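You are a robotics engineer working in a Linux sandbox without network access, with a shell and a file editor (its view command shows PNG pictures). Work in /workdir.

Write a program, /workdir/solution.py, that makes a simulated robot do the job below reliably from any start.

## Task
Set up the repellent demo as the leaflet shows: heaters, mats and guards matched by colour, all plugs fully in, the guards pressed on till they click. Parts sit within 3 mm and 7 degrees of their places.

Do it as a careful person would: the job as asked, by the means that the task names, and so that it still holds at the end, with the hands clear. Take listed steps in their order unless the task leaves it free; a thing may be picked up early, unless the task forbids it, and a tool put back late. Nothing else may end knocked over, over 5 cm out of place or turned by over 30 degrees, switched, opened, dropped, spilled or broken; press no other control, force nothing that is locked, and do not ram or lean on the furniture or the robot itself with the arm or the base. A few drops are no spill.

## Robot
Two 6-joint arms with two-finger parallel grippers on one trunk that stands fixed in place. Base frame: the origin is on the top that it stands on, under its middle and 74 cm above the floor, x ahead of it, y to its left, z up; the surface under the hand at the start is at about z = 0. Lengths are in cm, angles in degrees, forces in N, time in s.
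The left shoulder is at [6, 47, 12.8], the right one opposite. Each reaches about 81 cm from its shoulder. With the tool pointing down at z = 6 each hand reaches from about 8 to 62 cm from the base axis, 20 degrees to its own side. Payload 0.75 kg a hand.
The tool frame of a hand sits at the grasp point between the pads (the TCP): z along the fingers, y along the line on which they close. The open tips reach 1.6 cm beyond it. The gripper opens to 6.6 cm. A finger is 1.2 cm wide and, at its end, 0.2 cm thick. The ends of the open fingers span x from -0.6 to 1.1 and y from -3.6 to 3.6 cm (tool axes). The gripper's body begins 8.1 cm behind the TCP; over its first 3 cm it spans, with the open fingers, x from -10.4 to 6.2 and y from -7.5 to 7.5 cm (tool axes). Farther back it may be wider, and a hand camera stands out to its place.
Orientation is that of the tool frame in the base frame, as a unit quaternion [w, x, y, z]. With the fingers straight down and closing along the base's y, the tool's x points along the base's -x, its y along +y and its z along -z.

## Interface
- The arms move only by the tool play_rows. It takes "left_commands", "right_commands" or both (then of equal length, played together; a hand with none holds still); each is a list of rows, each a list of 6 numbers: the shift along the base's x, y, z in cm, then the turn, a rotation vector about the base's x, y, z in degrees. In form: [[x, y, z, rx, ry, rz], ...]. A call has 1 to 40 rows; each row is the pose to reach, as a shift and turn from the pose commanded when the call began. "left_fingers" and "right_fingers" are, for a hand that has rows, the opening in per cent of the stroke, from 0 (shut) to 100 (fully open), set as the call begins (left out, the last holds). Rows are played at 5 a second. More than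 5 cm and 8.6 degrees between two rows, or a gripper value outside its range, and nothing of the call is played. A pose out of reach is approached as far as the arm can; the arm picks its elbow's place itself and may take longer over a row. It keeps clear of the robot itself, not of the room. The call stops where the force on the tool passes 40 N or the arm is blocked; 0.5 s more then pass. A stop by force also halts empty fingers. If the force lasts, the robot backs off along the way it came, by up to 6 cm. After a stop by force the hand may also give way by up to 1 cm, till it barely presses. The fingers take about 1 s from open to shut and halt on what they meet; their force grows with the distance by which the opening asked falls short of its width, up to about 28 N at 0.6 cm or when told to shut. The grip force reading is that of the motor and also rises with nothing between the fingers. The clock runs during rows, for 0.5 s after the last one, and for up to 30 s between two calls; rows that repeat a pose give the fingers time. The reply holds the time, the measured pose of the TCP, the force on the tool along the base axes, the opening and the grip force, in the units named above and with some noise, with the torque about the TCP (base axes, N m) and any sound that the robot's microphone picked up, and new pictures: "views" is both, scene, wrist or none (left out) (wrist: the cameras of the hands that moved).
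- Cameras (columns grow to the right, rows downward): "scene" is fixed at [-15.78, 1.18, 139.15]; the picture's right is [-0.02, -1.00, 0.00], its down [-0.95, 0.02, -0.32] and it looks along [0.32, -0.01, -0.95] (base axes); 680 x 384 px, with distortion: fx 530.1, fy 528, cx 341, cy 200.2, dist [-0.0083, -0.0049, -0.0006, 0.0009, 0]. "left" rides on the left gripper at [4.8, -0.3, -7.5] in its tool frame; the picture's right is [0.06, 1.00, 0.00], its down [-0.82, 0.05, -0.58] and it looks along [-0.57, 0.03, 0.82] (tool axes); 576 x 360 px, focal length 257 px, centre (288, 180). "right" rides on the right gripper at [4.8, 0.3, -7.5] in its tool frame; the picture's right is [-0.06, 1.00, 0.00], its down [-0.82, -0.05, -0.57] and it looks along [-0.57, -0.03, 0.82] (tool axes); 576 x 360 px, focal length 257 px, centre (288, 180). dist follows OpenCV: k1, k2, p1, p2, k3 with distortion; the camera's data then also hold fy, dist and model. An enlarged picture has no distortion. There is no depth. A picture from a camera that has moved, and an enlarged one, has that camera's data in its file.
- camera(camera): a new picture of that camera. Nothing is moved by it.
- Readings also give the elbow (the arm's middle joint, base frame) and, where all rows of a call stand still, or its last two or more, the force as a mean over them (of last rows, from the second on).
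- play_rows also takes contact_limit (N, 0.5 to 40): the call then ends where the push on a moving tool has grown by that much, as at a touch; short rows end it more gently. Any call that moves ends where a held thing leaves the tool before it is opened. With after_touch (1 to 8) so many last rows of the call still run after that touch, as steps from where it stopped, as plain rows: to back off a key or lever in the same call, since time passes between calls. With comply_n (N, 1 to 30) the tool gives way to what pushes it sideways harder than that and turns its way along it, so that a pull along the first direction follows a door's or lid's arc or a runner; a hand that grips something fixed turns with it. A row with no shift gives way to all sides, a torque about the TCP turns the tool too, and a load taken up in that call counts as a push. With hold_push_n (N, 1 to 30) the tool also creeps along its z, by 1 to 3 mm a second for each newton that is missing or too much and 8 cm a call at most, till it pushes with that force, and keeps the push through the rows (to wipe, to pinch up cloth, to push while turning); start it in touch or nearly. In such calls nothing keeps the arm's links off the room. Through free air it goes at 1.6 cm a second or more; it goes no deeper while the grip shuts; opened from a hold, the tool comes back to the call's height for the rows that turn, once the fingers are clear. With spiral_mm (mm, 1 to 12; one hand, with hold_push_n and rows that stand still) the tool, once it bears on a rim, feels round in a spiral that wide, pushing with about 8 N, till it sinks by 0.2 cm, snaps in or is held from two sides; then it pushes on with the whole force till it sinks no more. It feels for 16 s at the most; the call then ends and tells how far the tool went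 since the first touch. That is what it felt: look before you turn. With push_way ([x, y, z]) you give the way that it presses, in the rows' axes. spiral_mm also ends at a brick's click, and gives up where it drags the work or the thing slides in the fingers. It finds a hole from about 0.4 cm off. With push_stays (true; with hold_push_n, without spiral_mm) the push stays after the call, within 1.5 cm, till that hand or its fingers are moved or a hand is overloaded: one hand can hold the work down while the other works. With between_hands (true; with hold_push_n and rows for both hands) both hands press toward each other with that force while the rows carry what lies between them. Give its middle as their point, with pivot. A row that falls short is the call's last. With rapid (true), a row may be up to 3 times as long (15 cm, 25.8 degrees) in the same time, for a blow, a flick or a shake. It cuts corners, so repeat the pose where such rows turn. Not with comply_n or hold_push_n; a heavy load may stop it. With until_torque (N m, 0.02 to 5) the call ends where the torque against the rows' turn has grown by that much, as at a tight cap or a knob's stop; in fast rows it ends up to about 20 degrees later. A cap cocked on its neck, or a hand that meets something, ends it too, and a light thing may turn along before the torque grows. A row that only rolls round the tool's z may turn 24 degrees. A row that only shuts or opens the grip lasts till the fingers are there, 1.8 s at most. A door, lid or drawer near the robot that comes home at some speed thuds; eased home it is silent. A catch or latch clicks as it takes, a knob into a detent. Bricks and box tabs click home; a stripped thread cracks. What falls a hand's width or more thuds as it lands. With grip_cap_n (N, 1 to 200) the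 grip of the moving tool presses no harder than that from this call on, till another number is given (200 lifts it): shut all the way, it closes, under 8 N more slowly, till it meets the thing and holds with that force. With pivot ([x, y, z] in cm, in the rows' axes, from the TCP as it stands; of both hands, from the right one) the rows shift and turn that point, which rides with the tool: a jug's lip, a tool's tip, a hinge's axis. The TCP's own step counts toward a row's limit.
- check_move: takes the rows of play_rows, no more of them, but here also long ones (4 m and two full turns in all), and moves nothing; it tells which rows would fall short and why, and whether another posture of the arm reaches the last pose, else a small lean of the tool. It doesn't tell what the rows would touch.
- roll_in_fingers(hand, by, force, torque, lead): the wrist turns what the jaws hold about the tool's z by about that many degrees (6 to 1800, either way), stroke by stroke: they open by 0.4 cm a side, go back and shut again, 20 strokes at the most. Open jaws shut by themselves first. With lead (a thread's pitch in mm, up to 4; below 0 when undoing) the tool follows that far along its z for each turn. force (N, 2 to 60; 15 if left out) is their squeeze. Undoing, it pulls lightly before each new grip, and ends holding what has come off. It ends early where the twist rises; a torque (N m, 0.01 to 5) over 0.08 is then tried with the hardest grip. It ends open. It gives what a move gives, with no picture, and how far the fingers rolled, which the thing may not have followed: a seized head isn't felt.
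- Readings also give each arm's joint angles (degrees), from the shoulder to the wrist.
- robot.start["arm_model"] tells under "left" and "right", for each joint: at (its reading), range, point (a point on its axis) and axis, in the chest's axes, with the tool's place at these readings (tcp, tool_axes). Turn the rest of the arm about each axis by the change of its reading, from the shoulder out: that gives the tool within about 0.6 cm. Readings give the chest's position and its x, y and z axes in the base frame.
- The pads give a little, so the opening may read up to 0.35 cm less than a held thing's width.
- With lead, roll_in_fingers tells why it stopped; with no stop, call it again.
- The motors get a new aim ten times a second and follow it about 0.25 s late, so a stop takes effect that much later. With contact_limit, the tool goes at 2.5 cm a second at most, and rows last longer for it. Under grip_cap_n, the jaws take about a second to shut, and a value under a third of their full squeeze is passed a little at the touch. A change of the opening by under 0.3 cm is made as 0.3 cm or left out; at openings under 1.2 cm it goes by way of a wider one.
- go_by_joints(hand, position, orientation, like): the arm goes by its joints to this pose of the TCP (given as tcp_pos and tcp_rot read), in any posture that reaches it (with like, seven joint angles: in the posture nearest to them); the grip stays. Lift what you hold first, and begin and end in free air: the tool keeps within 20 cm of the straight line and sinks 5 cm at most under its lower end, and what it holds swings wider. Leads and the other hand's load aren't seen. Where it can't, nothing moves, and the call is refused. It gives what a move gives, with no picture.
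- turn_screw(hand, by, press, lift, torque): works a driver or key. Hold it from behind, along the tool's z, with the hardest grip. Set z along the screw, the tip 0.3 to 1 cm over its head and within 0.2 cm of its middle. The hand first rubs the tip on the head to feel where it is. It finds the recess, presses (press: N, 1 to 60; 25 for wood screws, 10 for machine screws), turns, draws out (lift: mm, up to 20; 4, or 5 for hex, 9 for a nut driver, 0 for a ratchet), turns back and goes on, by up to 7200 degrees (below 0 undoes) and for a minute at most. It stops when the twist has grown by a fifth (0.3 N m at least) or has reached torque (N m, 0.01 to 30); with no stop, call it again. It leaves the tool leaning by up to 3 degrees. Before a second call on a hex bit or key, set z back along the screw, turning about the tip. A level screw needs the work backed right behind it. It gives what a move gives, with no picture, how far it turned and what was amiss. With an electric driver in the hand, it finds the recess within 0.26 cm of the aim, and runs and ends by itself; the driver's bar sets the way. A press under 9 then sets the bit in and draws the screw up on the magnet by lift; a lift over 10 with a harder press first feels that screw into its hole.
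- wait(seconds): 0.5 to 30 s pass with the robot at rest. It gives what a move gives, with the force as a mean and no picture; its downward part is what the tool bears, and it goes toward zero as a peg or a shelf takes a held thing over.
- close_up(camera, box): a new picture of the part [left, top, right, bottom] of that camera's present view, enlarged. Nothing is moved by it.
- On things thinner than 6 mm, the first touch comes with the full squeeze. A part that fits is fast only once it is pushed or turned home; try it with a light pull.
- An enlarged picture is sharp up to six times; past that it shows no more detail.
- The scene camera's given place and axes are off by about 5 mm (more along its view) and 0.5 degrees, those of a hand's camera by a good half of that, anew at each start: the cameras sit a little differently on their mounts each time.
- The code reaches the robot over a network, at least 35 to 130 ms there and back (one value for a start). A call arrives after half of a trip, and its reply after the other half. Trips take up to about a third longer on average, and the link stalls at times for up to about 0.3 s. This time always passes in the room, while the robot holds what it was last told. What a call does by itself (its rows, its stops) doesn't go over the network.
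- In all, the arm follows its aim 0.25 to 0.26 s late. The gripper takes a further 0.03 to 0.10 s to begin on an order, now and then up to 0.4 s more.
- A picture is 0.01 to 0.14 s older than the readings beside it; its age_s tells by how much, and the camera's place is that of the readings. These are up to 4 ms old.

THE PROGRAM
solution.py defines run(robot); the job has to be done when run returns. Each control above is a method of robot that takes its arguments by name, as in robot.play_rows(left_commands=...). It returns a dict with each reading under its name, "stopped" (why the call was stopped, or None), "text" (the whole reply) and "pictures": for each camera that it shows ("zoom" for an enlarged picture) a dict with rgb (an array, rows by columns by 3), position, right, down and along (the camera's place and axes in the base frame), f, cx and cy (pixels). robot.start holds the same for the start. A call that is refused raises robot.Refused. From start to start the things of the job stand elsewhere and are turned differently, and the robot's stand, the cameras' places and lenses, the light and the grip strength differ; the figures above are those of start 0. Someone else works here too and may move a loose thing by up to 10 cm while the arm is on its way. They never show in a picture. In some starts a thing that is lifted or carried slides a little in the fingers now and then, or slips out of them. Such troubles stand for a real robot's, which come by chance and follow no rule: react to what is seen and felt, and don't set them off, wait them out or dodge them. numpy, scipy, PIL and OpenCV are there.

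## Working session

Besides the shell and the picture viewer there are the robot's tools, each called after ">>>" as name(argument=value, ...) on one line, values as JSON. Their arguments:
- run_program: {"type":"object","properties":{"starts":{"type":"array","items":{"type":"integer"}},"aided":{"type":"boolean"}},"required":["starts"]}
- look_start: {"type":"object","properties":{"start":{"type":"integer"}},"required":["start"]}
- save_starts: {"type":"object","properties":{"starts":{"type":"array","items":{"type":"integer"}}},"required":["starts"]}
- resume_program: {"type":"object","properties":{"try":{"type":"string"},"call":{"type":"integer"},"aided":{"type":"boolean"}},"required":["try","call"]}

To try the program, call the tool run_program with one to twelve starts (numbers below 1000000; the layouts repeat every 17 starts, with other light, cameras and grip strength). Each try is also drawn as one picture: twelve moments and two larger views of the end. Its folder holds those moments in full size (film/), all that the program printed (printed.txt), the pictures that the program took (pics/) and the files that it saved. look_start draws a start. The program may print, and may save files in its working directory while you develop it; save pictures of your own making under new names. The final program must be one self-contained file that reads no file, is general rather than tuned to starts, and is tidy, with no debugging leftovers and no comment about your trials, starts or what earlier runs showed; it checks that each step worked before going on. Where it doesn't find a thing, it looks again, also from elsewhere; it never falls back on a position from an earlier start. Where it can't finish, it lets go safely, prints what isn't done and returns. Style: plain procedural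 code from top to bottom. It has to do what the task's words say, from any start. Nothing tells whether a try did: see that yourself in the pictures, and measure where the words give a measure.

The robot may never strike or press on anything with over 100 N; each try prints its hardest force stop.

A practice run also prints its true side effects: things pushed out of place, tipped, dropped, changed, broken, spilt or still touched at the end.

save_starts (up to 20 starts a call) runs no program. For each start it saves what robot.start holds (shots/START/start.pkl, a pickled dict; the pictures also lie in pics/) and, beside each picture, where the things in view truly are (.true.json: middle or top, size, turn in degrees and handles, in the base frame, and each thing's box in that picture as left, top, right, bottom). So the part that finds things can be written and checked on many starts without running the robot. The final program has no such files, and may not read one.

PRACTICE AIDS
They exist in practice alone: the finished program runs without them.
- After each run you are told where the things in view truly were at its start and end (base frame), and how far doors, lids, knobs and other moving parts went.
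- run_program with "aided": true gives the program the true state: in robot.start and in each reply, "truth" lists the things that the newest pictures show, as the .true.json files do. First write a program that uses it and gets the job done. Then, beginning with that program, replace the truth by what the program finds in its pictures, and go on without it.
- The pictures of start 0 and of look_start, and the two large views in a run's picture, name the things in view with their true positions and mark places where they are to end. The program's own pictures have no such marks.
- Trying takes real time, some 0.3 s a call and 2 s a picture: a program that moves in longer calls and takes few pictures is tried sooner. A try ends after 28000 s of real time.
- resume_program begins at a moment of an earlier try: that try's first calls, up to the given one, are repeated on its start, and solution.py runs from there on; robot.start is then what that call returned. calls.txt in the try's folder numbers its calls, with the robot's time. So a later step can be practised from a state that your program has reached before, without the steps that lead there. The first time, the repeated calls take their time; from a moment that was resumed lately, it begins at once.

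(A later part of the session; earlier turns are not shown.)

>>> run_program(starts=[17,18,20,21,24,26,28,29,30,31,32,33], aided=true)

```text
start 17: the program ran to its end; ended at 135 s after 53 calls; force stops 0; side effects: none; picture: runs/014_start17/film.png
truly, at the start (base frame, cm): lemon repellent mat middle [35.2, -37.6, 3.3], turned -80.0 degrees; iris repellent mat middle [33.3, -26.8, 3.3], turned -80.0 degrees; rose repellent mat middle [34.2, -32.2, 3.3], turned -80.0 degrees; scent card middle [40.5, -31.1, 6.7], turned -80.0 degrees; lemon heater middle [19.9, 18.0, 2.2], turned -177.0 degrees; lemon guard middle [24.7, -22.5, 0.9], turned -27.0 degrees; iris heater middle [48.1, 21.8, 2.2], turned -177.0 degrees; iris guard middle [6.6, -28.7, 0.9], turned 64.0 degrees; rose heater middle [21.5, 35.7, 2.2], turned 20.0 degrees; rose guard middle [7.5, -18.0, 0.9], turned -10.0 degrees; socket cover middle [46.9, -3.3, 1.8], turned -2.0 degrees; plug holder middle [32.0, 30.0, 1.2], turned -90.0 degrees; mat holder middle [37.0, -31.7, 1.3], turned -80.0 degrees; leaflet middle [64.9, -3.6, 13.3], turned -92.0 degrees
truly, at the end (base frame, cm): lemon repellent mat middle [35.2, -37.6, 3.3], turned -80.0 degrees; iris repellent mat middle [33.3, -26.8, 3.3], turned -80.0 degrees; rose repellent mat middle [34.2, -32.2, 3.3], turned -80.0 degrees; scent card middle [40.5, -31.1, 6.7], turned -80.0 degrees; lemon heater middle [19.9, 18.0, 2.2], turned -177.0 degrees; lemon guard middle [24.7, -22.5, 0.9], turned -27.0 degrees; iris heater middle [48.1, 21.8, 2.2], turned -177.0 degrees; iris guard middle [6.6, -28.7, 0.9], turned 64.0 degrees; rose heater middle [21.5, 35.7, 2.2], turned 20.0 degrees; rose guard middle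 [7.5, -18.0, 0.9], turned -10.0 degrees; socket cover middle [46.9, -3.3, 1.8], turned -2.0 degrees; mat holder middle [37.0, -31.7, 1.3], turned -80.0 degrees; plug holder middle [32.0, 30.0, 1.2], turned -90.0 degrees
4.643471326918964

start 18: the program ran to its end; ended at 140 s after 54 calls; force stops 0; side effects: none; picture: runs/014_start18/film.png
truly, at the start (base frame, cm): lemon repellent mat middle [31.3, -26.0, 3.3], turned -128.0 degrees; iris repellent mat middle [38.1, -17.4, 3.3], turned -128.0 degrees; rose repellent mat middle [34.7, -21.7, 3.3], turned -128.0 degrees; scent card middle [39.7, -25.6, 6.7], turned -128.0 degrees; lemon heater middle [20.0, 25.7, 2.2], turned 68.0 degrees; lemon guard middle [10.6, -10.8, 0.9], turned 145.0 degrees; iris heater middle [47.0, 43.8, 2.2], turned 68.0 degrees; iris guard middle [11.5, -27.9, 0.9], turned 102.0 degrees; rose heater middle [25.3, 50.4, 2.2], turned 82.0 degrees; rose guard middle [16.7, -5.3, 0.9], turned -170.0 degrees; socket cover middle [26.8, 12.3, 2.6], turned 97.0 degrees; plug holder middle [32.0, 40.0, 1.2], turned -90.0 degrees; mat holder middle [36.9, -23.5, 1.3], turned -128.0 degrees; leaflet middle [65.5, 9.2, 13.3], turned -98.0 degrees
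truly, at the end (base frame, cm): lemon repellent mat middle [31.3, -26.0, 3.3], turned -128.0 degrees; iris repellent mat middle [38.1, -17.4, 3.3], turned -128.0 degrees; rose repellent mat middle [34.7, -21.7, 3.3], turned -128.0 degrees; scent card middle [39.7, -25.6, 6.7], turned -128.0 degrees; lemon heater middle [20.0, 25.7, 2.2], turned 68.0 degrees; lemon guard middle [10.6, -10.8, 0.9], turned 145.0 degrees; iris heater middle [47.0, 43.8, 2.2], turned 68.0 degrees; iris guard middle [11.5, -27.9, 0.9], turned 102.0 degrees; rose heater middle [25.3, 50.4, 2.2], turned 82.0 degrees; rose guard middle [16.7, -5.3, 0.9], turned -170.0 degrees; socket cover middle [26.8, 12.3, 2.6], turned 97.0 degrees; plug holder middle [32.0, 40.0, 1.2], turned -90.0 degrees
3.849862904524313

start 20: the program ran to its end; ended at 126 s after 50 calls; force stops 0; side effects: none; picture: runs/014_start20/film.png
truly, at the start (base frame, cm): lemon repellent mat middle [35.4, -45.4, 3.3], turned -106.0 degrees; iris repellent mat middle [38.5, -34.9, 3.3], turned -106.0 degrees; rose repellent mat middle [36.9, -40.2, 3.3], turned -106.0 degrees; scent card middle [43.0, -41.9, 6.7], turned -106.0 degrees; lemon heater middle [28.8, 15.6, 2.9], turned -174.0 degrees; lemon guard middle [27.0, -29.8, 0.9], turned -124.0 degrees; iris heater middle [53.2, 29.7, 2.2], turned 145.0 degrees; iris guard middle [8.3, -33.3, 0.9], turned 122.0 degrees; rose heater middle [18.3, 28.2, 2.2], turned 6.0 degrees; rose guard middle [12.1, -19.2, 0.9], turned 92.0 degrees; socket cover middle [39.3, 38.4, 1.8], turned -149.0 degrees; plug holder middle [32.0, 25.0, 1.2], turned -90.0 degrees; leaflet middle [66.7, -5.6, 13.3], turned -90.0 degrees; mat holder middle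 [39.6, -41.0, 1.3], turned -106.0 degrees
truly, at the end (base frame, cm): lemon repellent mat middle [35.4, -45.4, 3.3], turned -106.0 degrees; iris repellent mat middle [38.5, -34.9, 3.3], turned -106.0 degrees; rose repellent mat middle [36.9, -40.2, 3.3], turned -106.0 degrees; scent card middle [43.0, -41.9, 6.7], turned -106.0 degrees; lemon heater middle [28.8, 15.6, 2.9], turned -174.0 degrees; lemon guard middle [27.0, -29.8, 0.9], turned -124.0 degrees; iris heater middle [53.2, 29.7, 2.2], turned 145.0 degrees; iris guard middle [8.3, -33.3, 0.9], turned 122.0 degrees; rose heater middle [18.3, 28.2, 2.2], turned 6.0 degrees; rose guard middle [12.1, -19.2, 0.9], turned 92.0 degrees; socket cover middle [39.3, 38.4, 1.8], turned -149.0 degrees; mat holder middle [39.6, -41.0, 1.3], turned -106.0 degrees; plug holder middle [32.0, 25.0, 1.2], turned -90.0 degrees
7.027543685426812

start 21: the program ran to its end; ended at 132 s after 54 calls; force stops 0; side effects: none; picture: runs/014_start21/film.png
truly, at the start (base frame, cm): lemon repellent mat middle [29.1, -50.2, 3.3], turned -107.0 degrees; iris repellent mat middle [32.3, -39.7, 3.3], turned -107.0 degrees; rose repellent mat middle [30.7, -44.9, 3.3], turned -107.0 degrees; scent card middle [36.7, -46.7, 6.7], turned -107.0 degrees; lemon heater middle [8.2, 10.6, 2.2], turned 60.0 degrees; lemon guard middle [8.0, -30.7, 0.9], turned 163.0 degrees; iris heater middle [43.9, 33.5, 2.2], turned -166.0 degrees; iris guard middle [18.9, -47.5, 0.9], turned -104.0 degrees; rose heater middle [9.7, 28.6, 2.2], turned 172.0 degrees; rose guard middle [13.9, -20.6, 0.9], turned 124.0 degrees; socket cover middle [39.1, -15.0, 1.8], turned -45.0 degrees; leaflet middle [57.2, -17.6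, 13.3], turned -91.0 degrees; mat holder middle [33.4, -45.7, 1.3], turned -107.0 degrees; plug holder middle [27.0, 20.0, 1.2], turned -90.0 degrees
truly, at the end (base frame, cm): lemon repellent mat middle [29.1, -50.2, 3.3], turned -107.0 degrees; iris repellent mat middle [32.3, -39.7, 3.3], turned -107.0 degrees; rose repellent mat middle [30.7, -44.9, 3.3], turned -107.0 degrees; scent card middle [36.7, -46.7, 6.7], turned -107.0 degrees; lemon heater middle [8.2, 10.6, 2.2], turned 60.0 degrees; lemon guard middle [8.0, -30.7, 0.9], turned 163.0 degrees; iris heater middle [43.9, 33.5, 2.2], turned -166.0 degrees; iris guard middle [18.9, -47.5, 0.9], turned -104.0 degrees; rose heater middle [9.7, 28.6, 2.2], turned 172.0 degrees; rose guard middle [13.9, -20.6, 0.9], turned 124.0 degrees; socket cover middle [39.1, -15.0, 1.8], turned -45.0 degrees; mat holder middle [33.4, -45.7, 1.3], turned -107.0 degrees
2.1875126477744664

start 24: the program ran to its end; ended at 134 s after 55 calls; force stops 0; side effects: none; picture: runs/014_start24/film.png
truly, at the start (base frame, cm): lemon repellent mat middle [42.2, -49.7, 3.3], turned -78.0 degrees; iris repellent mat middle [39.9, -38.9, 3.3], turned -78.0 degrees; rose repellent mat middle [41.0, -44.3, 3.3], turned -78.0 degrees; scent card middle [47.2, -43.0, 6.7], turned -78.0 degrees; lemon heater middle [14.0, 11.3, 2.2], turned -144.0 degrees; lemon guard middle [26.3, -41.0, 0.9], turned 90.0 degrees; iris heater middle [40.4, 26.6, 3.7], turned -103.0 degrees; iris guard middle [20.6, -52.2, 0.9], turned 47.0 degrees; rose heater middle [17.4, 25.4, 2.2], turned -93.0 degrees; rose guard middle [31.9, -35.5, 0.9], turned 37.0 degrees; socket cover middle [45.2, -7.4, 1.8], turned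 117.0 degrees; plug holder middle [35.0, 23.3, 1.2], turned -103.0 degrees; leaflet middle [63.3, 2.4, 13.3], turned -80.0 degrees; mat holder middle [43.8, -43.7, 1.3], turned -78.0 degrees
truly, at the end (base frame, cm): lemon repellent mat middle [42.2, -49.7, 3.3], turned -78.0 degrees; iris repellent mat middle [39.9, -38.9, 3.3], turned -78.0 degrees; rose repellent mat middle [41.0, -44.3, 3.3], turned -78.0 degrees; scent card middle [47.2, -43.0, 6.7], turned -78.0 degrees; lemon heater middle [14.0, 11.3, 2.2], turned -144.0 degrees; lemon guard middle [26.3, -41.0, 0.9], turned 90.0 degrees; iris heater middle [40.4, 26.6, 3.7], turned -103.0 degrees; iris guard middle [20.6, -52.2, 0.9], turned 47.0 degrees; rose heater middle [17.4, 25.4, 2.2], turned -93.0 degrees; rose guard middle [31.9, -35.5, 0.9], turned 37.0 degrees; socket cover middle [45.2, -7.4, 1.8], turned 117.0 degrees; mat holder middle [43.8, -43.7, 1.3], turned -78.0 degrees; plug holder middle [35.0, 23.3, 1.2], turned -103.0 degrees
3.337118225548923

start 26: the program ran to its end; ended at 143 s after 56 calls; force stops 0; side effects: none; picture: runs/014_start26/film.png
truly, at the start (base frame, cm): iris repellent mat middle [30.8, -34.1, 3.3], turned -76.0 degrees; rose repellent mat middle [32.1, -39.5, 3.3], turned -76.0 degrees; scent card middle [38.3, -38.0, 6.7], turned -76.0 degrees; lemon heater middle [11.9, 19.9, 3.7], turned -94.0 degrees; lemon guard middle [6.4, -30.4, 0.9], turned 105.0 degrees; iris heater middle [41.9, 24.7, 2.2], turned -117.0 degrees; iris guard middle [23.9, -35.9, 0.9], turned 172.0 degrees; rose heater middle [30.1, 43.7, 2.2], turned -17.0 degrees; rose guard middle [19.4, -27.8, 0.9], turned 163.0 degrees; socket cover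 middle [40.9, 2.0, 1.8], turned 93.0 degrees; plug holder middle [20.1, 21.4, 1.2], turned -70.0 degrees; leaflet middle [60.8, -3.5, 13.3], turned -105.0 degrees; mat holder middle [34.9, -38.8, 1.3], turned -76.0 degrees
truly, at the end (base frame, cm): lemon repellent mat middle [33.4, -44.8, 3.3], turned -76.0 degrees; iris repellent mat middle [30.8, -34.1, 3.3], turned -76.0 degrees; rose repellent mat middle [32.1, -39.5, 3.3], turned -76.0 degrees; scent card middle [38.3, -38.0, 6.7], turned -76.0 degrees; lemon heater middle [11.9, 19.9, 3.7], turned -94.0 degrees; lemon guard middle [6.4, -30.4, 0.9], turned 105.0 degrees; iris heater middle [41.9, 24.7, 2.2], turned -117.0 degrees; iris guard middle [23.9, -35.9, 0.9], turned 172.0 degrees; rose heater middle [30.1, 43.7, 2.2], turned -17.0 degrees; rose guard middle [19.4, -27.8, 0.9], turned 163.0 degrees; socket cover middle [40.9, 2.0, 1.8], turned 93.0 degrees; mat holder middle [34.9, -38.8, 1.3], turned -76.0 degrees
5.398699646736001

start 28: the program ran to its end; ended at 136 s after 53 calls; force stops 0; side effects: none; picture: runs/014_start28/film.png
truly, at the start (base frame, cm): lemon repellent mat middle [33.2, -44.1, 3.3], turned -75.0 degrees; iris repellent mat middle [30.3, -33.5, 3.3], turned -75.0 degrees; rose repellent mat middle [31.7, -38.8, 3.3], turned -75.0 degrees; scent card middle [37.8, -37.1, 6.7], turned -75.0 degrees; lemon heater middle [24.9, 15.9, 2.6], turned -81.0 degrees; lemon guard middle [8.9, -24.4, 0.9], turned 88.0 degrees; iris heater middle [42.0, 20.5, 2.2], turned -79.0 degrees; iris guard middle [9.4, -33.7, 0.9], turned -79.0 degrees; rose heater middle [47.7, 29.8, 2.2], turned 157.0 degrees; rose guard middle [8.8, -13.1, 0.9],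 turned 59.0 degrees; socket cover middle [27.1, 37.5, 1.8], turned -159.0 degrees; plug holder middle [27.0, 25.0, 1.2], turned -90.0 degrees; leaflet middle [60.7, -4.5, 13.3], turned -90.0 degrees; mat holder middle [34.4, -38.0, 1.3], turned -75.0 degrees
truly, at the end (base frame, cm): lemon repellent mat middle [33.2, -44.1, 3.3], turned -75.0 degrees; iris repellent mat middle [30.3, -33.5, 3.3], turned -75.0 degrees; rose repellent mat middle [31.7, -38.8, 3.3], turned -75.0 degrees; scent card middle [37.8, -37.1, 6.7], turned -75.0 degrees; lemon heater middle [24.9, 15.9, 2.6], turned -81.0 degrees; lemon guard middle [8.9, -24.4, 0.9], turned 88.0 degrees; iris heater middle [42.0, 20.5, 2.2], turned -79.0 degrees; iris guard middle [9.4, -33.7, 0.9], turned -79.0 degrees; rose heater middle [47.7, 29.8, 2.2], turned 157.0 degrees; rose guard middle [8.8, -13.1, 0.9], turned 59.0 degrees; socket cover middle [27.1, 37.5, 1.8], turned -159.0 degrees; mat holder middle [34.4, -38.0, 1.3], turned -75.0 degrees; plug holder middle [27.0, 25.0, 1.2], turned -90.0 degrees
3.5288963541071343

start 29: the program ran to its end; ended at 137 s after 50 calls; force stops 0; side effects: none; picture: runs/014_start29/film.png
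truly, at the start (base frame, cm): lemon repellent mat middle [35.8, -40.3, 3.3], turned -90.0 degrees; iris repellent mat middle [35.8, -29.3, 3.3], turned -90.0 degrees; rose repellent mat middle [35.8, -34.8, 3.3], turned -90.0 degrees; scent card middle [42.1, -34.8, 6.7], turned -90.0 degrees; lemon heater middle [30.3, 20.9, 2.8], turned 151.0 degrees; lemon guard middle [26.2, -36.5, 0.9], turned -98.0 degrees; iris heater middle [40.3, 27.8, 3.6], turned 111.0 degrees; iris guard middle [13.1, -31.5, 0.9], turned 177.0 degrees; rose heater middle [41.1, 42.2, 2.2], turned -96.0 degrees; rose guard middle [29.2, -25.9, 0.9], turned 31.0 degrees; socket cover middle [7.7, 6.2, 1.8], turned 31.0 degrees; plug holder middle [32.0, 30.0, 1.2], turned -90.0 degrees; leaflet middle [62.0, -4.2, 13.3], turned -72.0 degrees; mat holder middle [38.6, -34.8, 1.3], turned -90.0 degrees
truly, at the end (base frame, cm): lemon repellent mat middle [35.8, -40.3, 3.3], turned -90.0 degrees; iris repellent mat middle [35.8, -29.3, 3.3], turned -90.0 degrees; rose repellent mat middle [35.8, -34.8, 3.3], turned -90.0 degrees; scent card middle [42.1, -34.8, 6.7], turned -90.0 degrees; lemon heater middle [30.3, 20.9, 2.8], turned 151.0 degrees; lemon guard middle [26.2, -36.5, 0.9], turned -98.0 degrees; iris heater middle [40.3, 27.8, 3.6], turned 111.0 degrees; iris guard middle [13.1, -31.5, 0.9], turned 177.0 degrees; rose heater middle [41.1, 42.2, 2.2], turned -96.0 degrees; rose guard middle [29.2, -25.9, 0.9], turned 31.0 degrees; mat holder middle [38.6, -34.8, 1.3], turned -90.0 degrees; plug holder middle [32.0, 30.0, 1.2], turned -90.0 degrees
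2.663548009344403

start 30: the program ran to its end; ended at 136 s after 50 calls; force stops 0; side effects: none; picture: runs/014_start30/film.png
truly, at the start (base frame, cm): lemon repellent mat middle [40.7, -36.4, 3.3], turned -60.0 degrees; iris repellent mat middle [35.2, -26.9, 3.3], turned -60.0 degrees; rose repellent mat middle [38.0, -31.6, 3.3], turned -60.0 degrees; scent card middle [43.4, -28.4, 6.7], turned -60.0 degrees; lemon heater middle [12.3, 13.5, 2.2], turned 15.0 degrees; lemon guard middle [16.4, -26.8, 0.9], turned -145.0 degrees; iris heater middle [35.4, 32.7, 3.7], turned -89.0 degrees; iris guard middle [20.3, -36.5, 0.9], turned 62.0 degrees; rose heater middle [15.8, 34.5, 2.2], turned 107.0 degrees; rose guard middle [16.3, -17.4, 0.9], turned 106.0 degrees; socket cover middle [43.9, 31.2, 1.8], turned 164.0 degrees; plug holder middle [31.0, 28.1, 1.2], turned -89.0 degrees; leaflet middle [59.6, 6.6, 13.3], turned -95.0 degrees; mat holder middle [40.4, -30.2, 1.3], turned -60.0 degrees
truly, at the end (base frame, cm): lemon repellent mat middle [40.7, -36.4, 3.3], turned -60.0 degrees; iris repellent mat middle [35.2, -26.9, 3.3], turned -60.0 degrees; rose repellent mat middle [38.0, -31.6, 3.3], turned -60.0 degrees; scent card middle [43.4, -28.4, 6.7], turned -60.0 degrees; lemon heater middle [12.3, 13.5, 2.2], turned 15.0 degrees; lemon guard middle [16.4, -26.8, 0.9], turned -145.0 degrees; iris heater middle [35.4, 32.7, 3.7], turned -89.0 degrees; iris guard middle [20.3, -36.5, 0.9], turned 62.0 degrees; rose heater middle [15.8, 34.5, 2.2], turned 107.0 degrees; rose guard middle [16.3, -17.4, 0.9], turned 106.0 degrees; socket cover middle [43.9, 31.2, 1.8], turned 164.0 degrees; plug holder middle [31.0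, 28.1, 1.2], turned -89.0 degrees; mat holder middle [40.4, -30.2, 1.3], turned -60.0 degrees
5.758643284632595

start 31: the program ran to its end; ended at 133 s after 54 calls; force stops 0; side effects: none; picture: runs/014_start31/film.png
truly, at the start (base frame, cm): lemon repellent mat middle [36.3, -46.1, 3.3], turned -99.0 degrees; iris repellent mat middle [38.0, -35.3, 3.3], turned -99.0 degrees; rose repellent mat middle [37.2, -40.7, 3.3], turned -99.0 degrees; scent card middle [43.4, -41.7, 6.7], turned -99.0 degrees; lemon heater middle [18.7, 22.1, 2.5], turned 52.0 degrees; lemon guard middle [24.2, -42.4, 0.9], turned 80.0 degrees; iris heater middle [41.7, 33.4, 2.2], turned -129.0 degrees; iris guard middle [26.0, -51.9, 0.9], turned -27.0 degrees; rose heater middle [22.9, 34.3, 2.2], turned 101.0 degrees; rose guard middle [18.9, -31.4, 0.9], turned -80.0 degrees; socket cover middle [24.9, 3.1, 2.6], turned -130.0 degrees; plug holder middle [29.2, 18.5, 1.2], turned -93.0 degrees; leaflet middle [58.1, -9.7, 13.3], turned -92.0 degrees; mat holder middle [39.9, -41.1, 1.3], turned -99.0 degrees
truly, at the end (base frame, cm): lemon repellent mat middle [36.3, -46.1, 3.3], turned -99.0 degrees; iris repellent mat middle [38.0, -35.3, 3.3], turned -99.0 degrees; rose repellent mat middle [37.2, -40.7, 3.3], turned -99.0 degrees; scent card middle [43.4, -41.7, 6.7], turned -99.0 degrees; lemon heater middle [18.7, 22.1, 2.5], turned 52.0 degrees; lemon guard middle [24.2, -42.4, 0.9], turned 80.0 degrees; iris heater middle [41.7, 33.4, 2.2], turned -129.0 degrees; iris guard middle [26.0, -51.9, 0.9], turned -27.0 degrees; rose heater middle [22.9, 34.3, 2.2], turned 101.0 degrees; rose guard middle [18.9, -31.4, 0.9], turned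 -80.0 degrees; socket cover middle [24.9, 3.1, 2.6], turned -130.0 degrees; mat holder middle [39.9, -41.1, 1.3], turned -99.0 degrees
3.076421592906772

start 32: the program ran to its end; ended at 133 s after 50 calls; force stops 0; side effects: none; picture: runs/014_start32/film.png
truly, at the start (base frame, cm): lemon repellent mat middle [44.3, -37.4, 3.3], turned -88.0 degrees; iris repellent mat middle [43.9, -26.4, 3.3], turned -88.0 degrees; rose repellent mat middle [44.1, -31.9, 3.3], turned -88.0 degrees; scent card middle [50.4, -31.7, 6.7], turned -88.0 degrees; lemon heater middle [32.3, 20.2, 2.6], turned 177.0 degrees; lemon guard middle [16.3, -24.4, 0.9], turned 160.0 degrees; iris heater middle [27.7, 40.9, 2.2], turned 8.0 degrees; iris guard middle [27.3, -33.8, 0.9], turned 76.0 degrees; rose heater middle [21.4, 25.9, 2.2], turned 111.0 degrees; rose guard middle [18.6, -14.8, 0.9], turned 14.0 degrees; socket cover middle [43.5, -6.0, 1.8], turned -82.0 degrees; plug holder middle [34.6, 29.0, 1.2], turned -92.0 degrees; mat holder middle [46.9, -31.8, 1.3], turned -88.0 degrees; leaflet middle [61.4, 4.2, 13.3], turned -80.0 degrees
truly, at the end (base frame, cm): lemon repellent mat middle [44.3, -37.4, 3.3], turned -88.0 degrees; iris repellent mat middle [43.9, -26.4, 3.3], turned -88.0 degrees; rose repellent mat middle [44.1, -31.9, 3.3], turned -88.0 degrees; scent card middle [50.4, -31.7, 6.7], turned -88.0 degrees; lemon heater middle [32.3, 20.2, 2.6], turned 177.0 degrees; lemon guard middle [16.3, -24.4, 0.9], turned 160.0 degrees; iris heater middle [27.7, 40.9, 2.2], turned 8.0 degrees; iris guard middle [27.3, -33.8, 0.9], turned 76.0 degrees; rose heater middle [21.4, 25.9, 2.2], turned 111.0 degrees; rose guard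 middle [18.6, -14.8, 0.9], turned 14.0 degrees; socket cover middle [43.5, -6.0, 1.8], turned -82.0 degrees; plug holder middle [34.6, 29.0, 1.2], turned -92.0 degrees; mat holder middle [46.9, -31.8, 1.3], turned -88.0 degrees
5.458448500093256

start 33: the program ran to its end; ended at 130 s after 49 calls; force stops 0; side effects: none; picture: runs/014_start33/film.png
truly, at the start (base frame, cm): lemon repellent mat middle [33.4, -35.8, 3.3], turned -108.0 degrees; iris repellent mat middle [36.9, -25.4, 3.3], turned -108.0 degrees; rose repellent mat middle [35.1, -30.6, 3.3], turned -108.0 degrees; scent card middle [41.1, -32.6, 6.7], turned -108.0 degrees; lemon heater middle [30.7, 20.8, 2.6], turned -94.0 degrees; lemon guard middle [10.1, -29.6, 0.9], turned 133.0 degrees; iris heater middle [25.4, 48.1, 2.2], turned -41.0 degrees; iris guard middle [18.5, -31.8, 0.9], turned 94.0 degrees; rose heater middle [14.7, 26.4, 2.2], turned -142.0 degrees; rose guard middle [7.7, -17.8, 0.9], turned -135.0 degrees; socket cover middle [40.4, 36.4, 2.5], turned -29.0 degrees; plug holder middle [32.0, 30.0, 1.2], turned -90.0 degrees; leaflet middle [62.3, 3.2, 13.3], turned -90.0 degrees; mat holder middle [37.8, -31.5, 1.3], turned -108.0 degrees
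truly, at the end (base frame, cm): lemon repellent mat middle [33.4, -35.8, 3.3], turned -108.0 degrees; iris repellent mat middle [36.9, -25.4, 3.3], turned -108.0 degrees; rose repellent mat middle [35.1, -30.6, 3.3], turned -108.0 degrees; scent card middle [41.1, -32.6, 6.7], turned -108.0 degrees; lemon heater middle [30.7, 20.8, 2.6], turned -94.0 degrees; lemon guard middle [10.1, -29.6, 0.9], turned 133.0 degrees; iris heater middle [25.4, 48.1, 2.2], turned -41.0 degrees; iris guard middle [18.5, -31.8, 0.9], turned 94.0 degrees; rose heater middle [14.7, 26.4, 2.2], turned -142.0 degrees; rose guard middle [7.7, -17.8, 0.9], turned -135.0 degrees; socket cover middle [40.4, 36.4, 2.5], turned -29.0 degrees; plug holder middle [32.0, 30.0, 1.2], turned -90.0 degrees; mat holder middle [37.8, -31.5, 1.3], turned -108.0 degrees
3.5840888702079208
```

```bash
cd /workdir && ls -la . src exp runs | head -120
```

```text
.:
total 96
drwxr-xr-x  9 agent agent  4096 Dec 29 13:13 .
drwxr-xr-x 22 root  root   4096 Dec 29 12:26 ..
-rw-r--r--  1 agent agent  3640 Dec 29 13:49 dev.py
drwxr-xr-x  2 agent agent  4096 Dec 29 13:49 exp
-rw-r--r--  1 agent agent   576 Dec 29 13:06 geo.py
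-rw-r--r--  1 agent agent  1434 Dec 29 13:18 mont.py
drwxr-xr-x  2 agent agent  4096 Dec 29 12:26 pics
-rwxr-xr-x  1 agent agent    62 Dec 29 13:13 py
drwxr-xr-x 30 agent agent  4096 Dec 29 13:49 runs
drwxr-xr-x 19 agent agent  4096 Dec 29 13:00 shots
-rw-r--r--  1 agent agent 40777 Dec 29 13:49 solution.py
drwxr-xr-x  2 agent agent  4096 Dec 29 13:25 src
drwxr-xr-x  3 agent agent  4096 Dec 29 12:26 start0
drwxr-xr-x  2 agent agent  4096 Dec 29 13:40 tmp

exp:
total 88
drwxr-xr-x 2 agent agent 4096 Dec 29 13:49 .
drwxr-xr-x 9 agent agent 4096 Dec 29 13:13 ..
-rw-r--r-- 1 agent agent 1489 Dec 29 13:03 base0.py
-rw-r--r-- 1 agent agent 1904 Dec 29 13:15 board.py
-rw-r--r-- 1 agent agent 1121 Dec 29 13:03 e1.py
-rw-r--r-- 1 agent agent  203 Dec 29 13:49 e10.py
-rw-r--r-- 1 agent agent 1643 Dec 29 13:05 e2.py
-rw-r--r-- 1 agent agent 1035 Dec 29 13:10 e3.py
-rw-r--r-- 1 agent agent 1258 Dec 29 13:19 e4.py
-rw-r--r-- 1 agent agent 2774 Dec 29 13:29 e5.py
-rw-r--r-- 1 agent agent 1359 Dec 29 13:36 e6.py
-rw-r--r-- 1 agent agent 1420 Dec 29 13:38 e7.py
-rw-r--r-- 1 agent agent  864 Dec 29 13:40 e8.py
-rw-r--r-- 1 agent agent 1459 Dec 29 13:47 e9.py
-rw-r--r-- 1 agent agent 1272 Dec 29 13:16 err.py
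-rw-r--r-- 1 agent agent 2492 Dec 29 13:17 err2.py
-rw-r--r-- 1 agent agent 1491 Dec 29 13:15 fing.py
-rw-r--r-- 1 agent agent 1270 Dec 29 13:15 fing2.py
-rw-r--r-- 1 agent agent  776 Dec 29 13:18 lag.py
-rw-r--r-- 1 agent agent  893 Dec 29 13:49 log.py
-rw-r--r-- 1 agent agent 2749 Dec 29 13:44 parts.py
-rw-r--r-- 1 agent agent  863 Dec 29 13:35 replay.py

runs:
total 120
drwxr-xr-x 30 agent agent 4096 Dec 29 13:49 .
drwxr-xr-x  9 agent agent 4096 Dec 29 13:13 ..
drwxr-xr-x  4 agent agent 4096 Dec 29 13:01 002_start0
drwxr-xr-x  4 agent agent 4096 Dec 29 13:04 003_start0
drwxr-xr-x  4 agent agent 4096 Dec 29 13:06 004_start0
drwxr-xr-x  4 agent agent 4096 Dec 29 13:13 005_start0
drwxr-xr-x  4 agent agent 4096 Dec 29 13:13 005_start17
drwxr-xr-x  4 agent agent 4096 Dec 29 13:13 005_start8
drwxr-xr-x  4 agent agent 4096 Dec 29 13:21 006_start8
drwxr-xr-x  4 agent agent 4096 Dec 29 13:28 007_start2
drwxr-xr-x  4 agent agent 4096 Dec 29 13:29 007_start5
drwxr-xr-x  4 agent agent 4096 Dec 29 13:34 008_start2
drwxr-xr-x  4 agent agent 4096 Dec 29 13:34 008_start5
drwxr-xr-x  4 agent agent 4096 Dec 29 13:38 009_start5
drwxr-xr-x  4 agent agent 4096 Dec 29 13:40 010_start5
drwxr-xr-x  4 agent agent 4096 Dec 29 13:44 011_start5
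drwxr-xr-x  4 agent agent 4096 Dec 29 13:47 012_start5
drwxr-xr-x  4 agent agent 4096 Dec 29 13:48 013_start5
drwxr-xr-x  4 agent agent 4096 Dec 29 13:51 014_start17
drwxr-xr-x  4 agent agent 4096 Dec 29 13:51 014_start18
drwxr-xr-x  4 agent agent 4096 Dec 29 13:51 014_start20
drwxr-xr-x  4 agent agent 4096 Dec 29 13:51 014_start21
drwxr-xr-x  4 agent agent 4096 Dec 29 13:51 014_start24
drwxr-xr-x  4 agent agent 4096 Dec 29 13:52 014_start26
drwxr-xr-x  4 agent agent 4096 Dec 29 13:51 014_start28
drwxr-xr-x  4 agent agent 4096 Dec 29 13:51 014_start29
drwxr-xr-x  4 agent agent 4096 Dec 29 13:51 014_start30
drwxr-xr-x  4 agent agent 4096 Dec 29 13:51 014_start31
drwxr-xr-x  4 agent agent 4096 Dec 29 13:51 014_start32
drwxr-xr-x  4 agent agent 4096 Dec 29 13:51 014_start33

src:
total 56
drwxr-xr-x 2 agent agent  4096 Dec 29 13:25 .
drwxr-xr-x 9 agent agent  4096 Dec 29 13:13 ..
-rw-r--r-- 1 agent agent  2226 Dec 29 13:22 00_head.py
-rw-r--r-- 1 agent agent  2538 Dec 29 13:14 10_models.py
-rw-r--r-- 1 agent agent  4071 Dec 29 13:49 15_things.py
-rw-r--r-- 1 agent agent 10339 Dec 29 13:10 20_vision.py
-rw-r--r-- 1 agent agent  3365 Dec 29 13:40 30_kin.py
-rw-r--r-- 1 agent agent  5372 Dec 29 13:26 33_room.py
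-rw-r--r-- 1 agent agent  3963 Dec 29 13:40 35_move.py
-rw-r--r-- 1 agent agent  7807 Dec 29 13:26 40_look.py
```

```bash
cd /workdir && cat src/00_head.py src/10_models.py src/15_things.py
```

```text
"""Set up the repellent demo: socket cover, heaters, mats, guards and scent card, in the leaflet's order.

Lengths are in cm, angles in degrees, and a pose is a 4 x 4 matrix in the base frame.
"""
import itertools

import cv2
import numpy as np
from scipy.optimize import least_squares
from scipy.spatial.transform import Rotation

X, Y, Z = np.eye(3)
HANDS = ("left", "right")
SCENTS = ("lemon", "iris", "rose")


# ---------------------------------------------------------------- poses

def shift(x=0.0, y=0.0, z=0.0):
    T = np.eye(4)
    T[:3, 3] = x, y, z
    return T


def turn(axis, degrees=1.0):
    T = np.eye(4)
    T[:3, :3] = cv2.Rodrigues(np.radians(degrees) * np.asarray(axis, float))[0]
    return T


def frame(x, y, z, origin):
    T = np.eye(4)
    T[:3] = np.column_stack([x, y, z, origin])
    return T


def inv(T):
    return frame(*T[:3, :3], -T[:3, :3].T @ T[:3, 3])


def apply(T, points):
    return np.asarray(points, float) @ T[:3, :3].T + T[:3, 3]


def unit(v):
    return v / (np.linalg.norm(v, axis=-1, keepdims=True) + 1e-12)


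def pose_of(six):
    """The pose of a shift and a rotation vector."""
    return shift(*six[:3]) @ turn(six[3:])


def six_of(T):
    return np.r_[T[:3, 3], Rotation.from_matrix(T[:3, :3]).as_rotvec(degrees=True)]


def row_between(A, B):
    """The shift and the turn, both in base axes, that take pose A to pose B."""
    return np.r_[B[:3, 3] - A[:3, 3], six_of(B @ inv(A))[3:]]


def moved(T, row):
    """Pose T after a shift and a turn about its own origin, both in base axes."""
    out = turn(row[3:]) @ T
    out[:3, 3] = T[:3, 3] + row[:3]
    return out


def raised(T, height):
    return shift(z=height) @ T


def gap(A, B):
    """The distance and the angle between two poses."""
    row = row_between(A, B)
    return np.linalg.norm(row[:3]), np.linalg.norm(row[3:])


def heading(v):
    return np.degrees(np.arctan2(v[1], v[0]))


def angle(a, b):
    return np.degrees(np.arccos(np.clip(unit(a) @ unit(b), -1, 1)))


def wrap(degrees):
    return (degrees + 180) % 360 - 180


def level(T, height):
    """Pose T set upright at the given height."""
    return shift(T[0, 3], T[1, 3], height) @ turn(Z, heading(T[:3, 0]))


DOWN = turn(Y, 180)


# ---------------------------------------------------------------- shapes of the things

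TINTS = {"lemon": (1.31, 1.17, 0.27), "iris": (0.63, 0.51, 1.0), "rose": (1.24, 0.72, 0.97), "green": (0.2, 0.44, 0.21)}
COLOURS = (*TINTS, "white", "grey", "black", "any")
SILHOUETTE, SHARP, PATCH, LINE = range(4)


def box(size, foot, colour, radius=0.0):
    """A box given by its size and the middle of its underside."""
    half = np.array(size) / 2
    return {"middle": np.array(foot) + half[2] * Z, "half": half, "colour": colour, "radius": radius}


def patch(middle, size, colour, normal=Z, along=X, corner=0.0, kind=PATCH):
    """A rectangle printed on a face or cut into it."""
    return {"middle": np.array(middle, float), "half": np.array(size) / 2, "colour": colour, "normal": normal,
            "along": along, "corner": corner, "kind": kind}


def shape(boxes, patches=(), outline=(), spacing=0.2):
    """A thing made of boxes, patches and black outline strokes, with sample points along all its edges."""
    rows = []

    def add(middle, along, reach, first, second, radius, colour, kind, owner):
        count = max(2, round(2 * reach / spacing))
        for s in (np.arange(count) + 0.5) / count * 2 - 1:
            rows.append([*(middle + s * reach * along), *along, *first, *second, radius, COLOURS.index(colour), kind, owner])

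    for owner, b in enumerate(boxes):
        inner = b["half"] - b["radius"]
        for k, s, t in itertools.product(range(3), (-1, 1), (-1, 1)):
            along, first, second = np.roll(np.eye(3), -k, axis=0) * [[1], [s], [t]]
            add(b["middle"] + inner * (first + second), along, inner[k] * 0.92, first, second, b["radius"], b["colour"],
                SILHOUETTE if b["radius"] > 0.1 else SHARP, owner)
    for p in patches:
        axes = p["along"], np.cross(p["normal"], p["along"])
        for k, s in itertools.product((0, 1), (-1, 1)):
            add(p["middle"] + s * p["half"][k] * axes[k], axes[1 - k], 0.85 * p["half"][1 - k] - p["corner"], p["normal"],
                s * axes[k], 0.0, p["colour"], p["kind"], -1)
    for a, b, facing, outward in outline:
        add((a + b) / 2, unit(b - a), np.linalg.norm(b - a) / 2, facing, outward, 0.0, "black", PATCH, -1)
    rows = np.array(rows)
    return {"boxes": boxes, "point": rows[:, :3], "along": rows[:, 3:6], "first": rows[:, 6:9], "second": rows[:, 9:12],
            "radius": rows[:, 12], "colour": rows[:, 13].astype(int), "kind": rows[:, 14].astype(int),
            "owner": rows[:, 15].astype(int)}


def finger_outline(opening):
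    """The strokes by which the two fingers show against the room in their hand's camera."""
    strokes = []
    for s in (-1, 1):
        near, far, heel, rim, back = (np.array([x, s * (opening / 2 + y), z]) for x, y, z in (
            (0.8, -0.035, 1.6), (-0.17, -0.035, 1.6), (-1.5, 0.343, -2), (0.8, 0.165, 1.6), (1.613, 1.415, -2)))
        for a, b, outward in ((far, near, -s * Y), (far, heel, -s * Y), (rim, back, X)):
            strokes.append((a + 0.1 * (b - a), a + 0.8 * (b - a), unit(X / 2 - Z), outward))
    return shape([], [], strokes, spacing=0.1)


def finger_hulls(opening):
    """Corner points, in the tool's frame, of convex pieces that hold the two fingers."""
    blade = [(0.8, 0, 1.6), (0.8, 0.2, 1.6), (-0.2, 0, 1.6), (-0.2, 0.2, 1.6), (2.4, 2.4, -4.8), (2.4, 0.1, -4.8),
             (-2.5, 0.55, -4.8), (-2.5, 2.2, -4.8)]
    root = [(2.2, 0.2, -3.7), (2.7, 0.2, -4.0), (2.75, 2.1, -4.0), (3.1, 0.2, -5.0), (3.1, 2.1, -5.0), (2.6, 0.1, -6.8),
            (2.6, 2.1, -6.8), (-2.5, 0.5, -5.0), (-2.5, 2.1, -5.0)]
    return [(np.array(piece) + opening / 2 * Y) * [1, s, 1] for piece in (blade, root) for s in (-1, 1)]


def mask_fingers(view, tool, opening):
    for hull in finger_hulls(opening):
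        corners = np.clip(project(view, apply(tool, hull)), -9000, 9000)
        cv2.fillConvexPoly(view["blind"], cv2.convexHull(corners.astype(np.int32)), 1)
    grow = 2 * int(1 + view["focal"][0] / 160) + 1
    view["blind"] = cv2.dilate(view["blind"], np.ones((grow, grow), np.uint8))


BOARD_TOP, STRIP_TOP, RAIL_TOP, RAIL_Y = 0.8, 4.2, 2.55, 6.2
SOCKETS = {"lemon": -11.7, "iris": -3.9, "spare": 3.9, "rose": 11.7}
BOARD = shape(
    [box((35.93, 14.92, BOARD_TOP), (0, 0, 0), "green", 0.12),
     box((32.02, 5.62, STRIP_TOP - BOARD_TOP), (0, 0, BOARD_TOP), "white", 0.45),
     box((17.17, 1.28, RAIL_TOP - BOARD_TOP), (0, RAIL_Y, BOARD_TOP), "green")],
    [patch((0, RAIL_Y, RAIL_TOP), (16.08, 0.36), "any")]
    + [patch((x, 0, STRIP_TOP), (4.72, 3.68), "white", corner=0.3, kind=LINE) for x in SOCKETS.values()]
    + [patch((x + s, 0, STRIP_TOP), (0.27, 0.8), "black") for x in SOCKETS.values() for s in (-0.635, 0.635)]
    + [patch((x, -5.3, BOARD_TOP), (6.65, 2.66), name if name in TINTS else "white", corner=0.3) for name, x in SOCKETS.items()],
    spacing=0.4)


def heater_shape(colour):
    blades = [box((0.15, 0.64, BLADE - 0.2), (x, 0, 0.2 - BLADE), "any") for x in (-0.635, 0.635)]
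    return shape([box((4.4, 5.2, HEATER_TOP), (0, 0, 0), colour, 0.38), box((2.97, 1.18, 0.77), (0, 0, HEATER_TOP), "any")] + blades,
                 [patch((0, 0, HEATER_TOP + 0.77), (2.35, 0.4), "any")])


def guard_shape(colour):
    vents = [patch((x, 0.9 * s, 1.75), (0.21, 1.29), "any", s * Y) for s in (-1, 1) for x in (-0.9, -0.3, 0.3, 0.9)]
    return shape([box((3.6, 1.8, 2.9), (0, 0, 0), colour)], vents, spacing=0.15)


BLADE, HEATER_TOP, COLLAR_TOP = 1.6, 3.4, 4.2
MODELS = {
    "board": BOARD,
    "cover": shape([box((3.6, 3.2, 0.3), (0, 0, 0), "white", 0.11), box((2.6, 0.8, 1.6), (0, 0, 0.3), "white", 0.18)]
                   + [box((0.15, 0.64, BLADE - 0.1), (x, 0, 0.1 - BLADE), "any") for x in (-0.635, 0.635)], spacing=0.15),
    **{scent + " heater": heater_shape(scent) for scent in SCENTS},
    **{scent + " mat": shape([box((2.2, 0.3, 3.5), (0, 0, 0), scent)], spacing=0.1) for scent in SCENTS},
    **{scent + " guard": guard_shape(scent) for scent in SCENTS},
    "card": shape([box((16, 0.3, 12.5), (0, 0, 0), "green")], spacing=0.3),
    "plug holder": shape([box((14, 15, 2.4), (0, 0, 0), "grey")], spacing=0.4),
    "mat holder": shape([box((18, 10, 2.6), (0, 0, 0), "grey")], spacing=0.4),
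    "unseen": shape([box((70, 140, 11), (25, 0, 0), "any"), box((30, 80, 27), (67, 0, 0), "any")], spacing=50),
}
ROOM = shape([box((11, 11, 9), (0, 0, 0), "black", 3), box((4, 4, 60), (-1, 0, 0), "black", 2)]
             + [box(size, (6, y, 0), "black", radius) for y in (-47, 47) for size, radius in (((20.5, 20.5, 2.5), 1.2), ((14, 14, 17), 5))],
             spacing=50)
```

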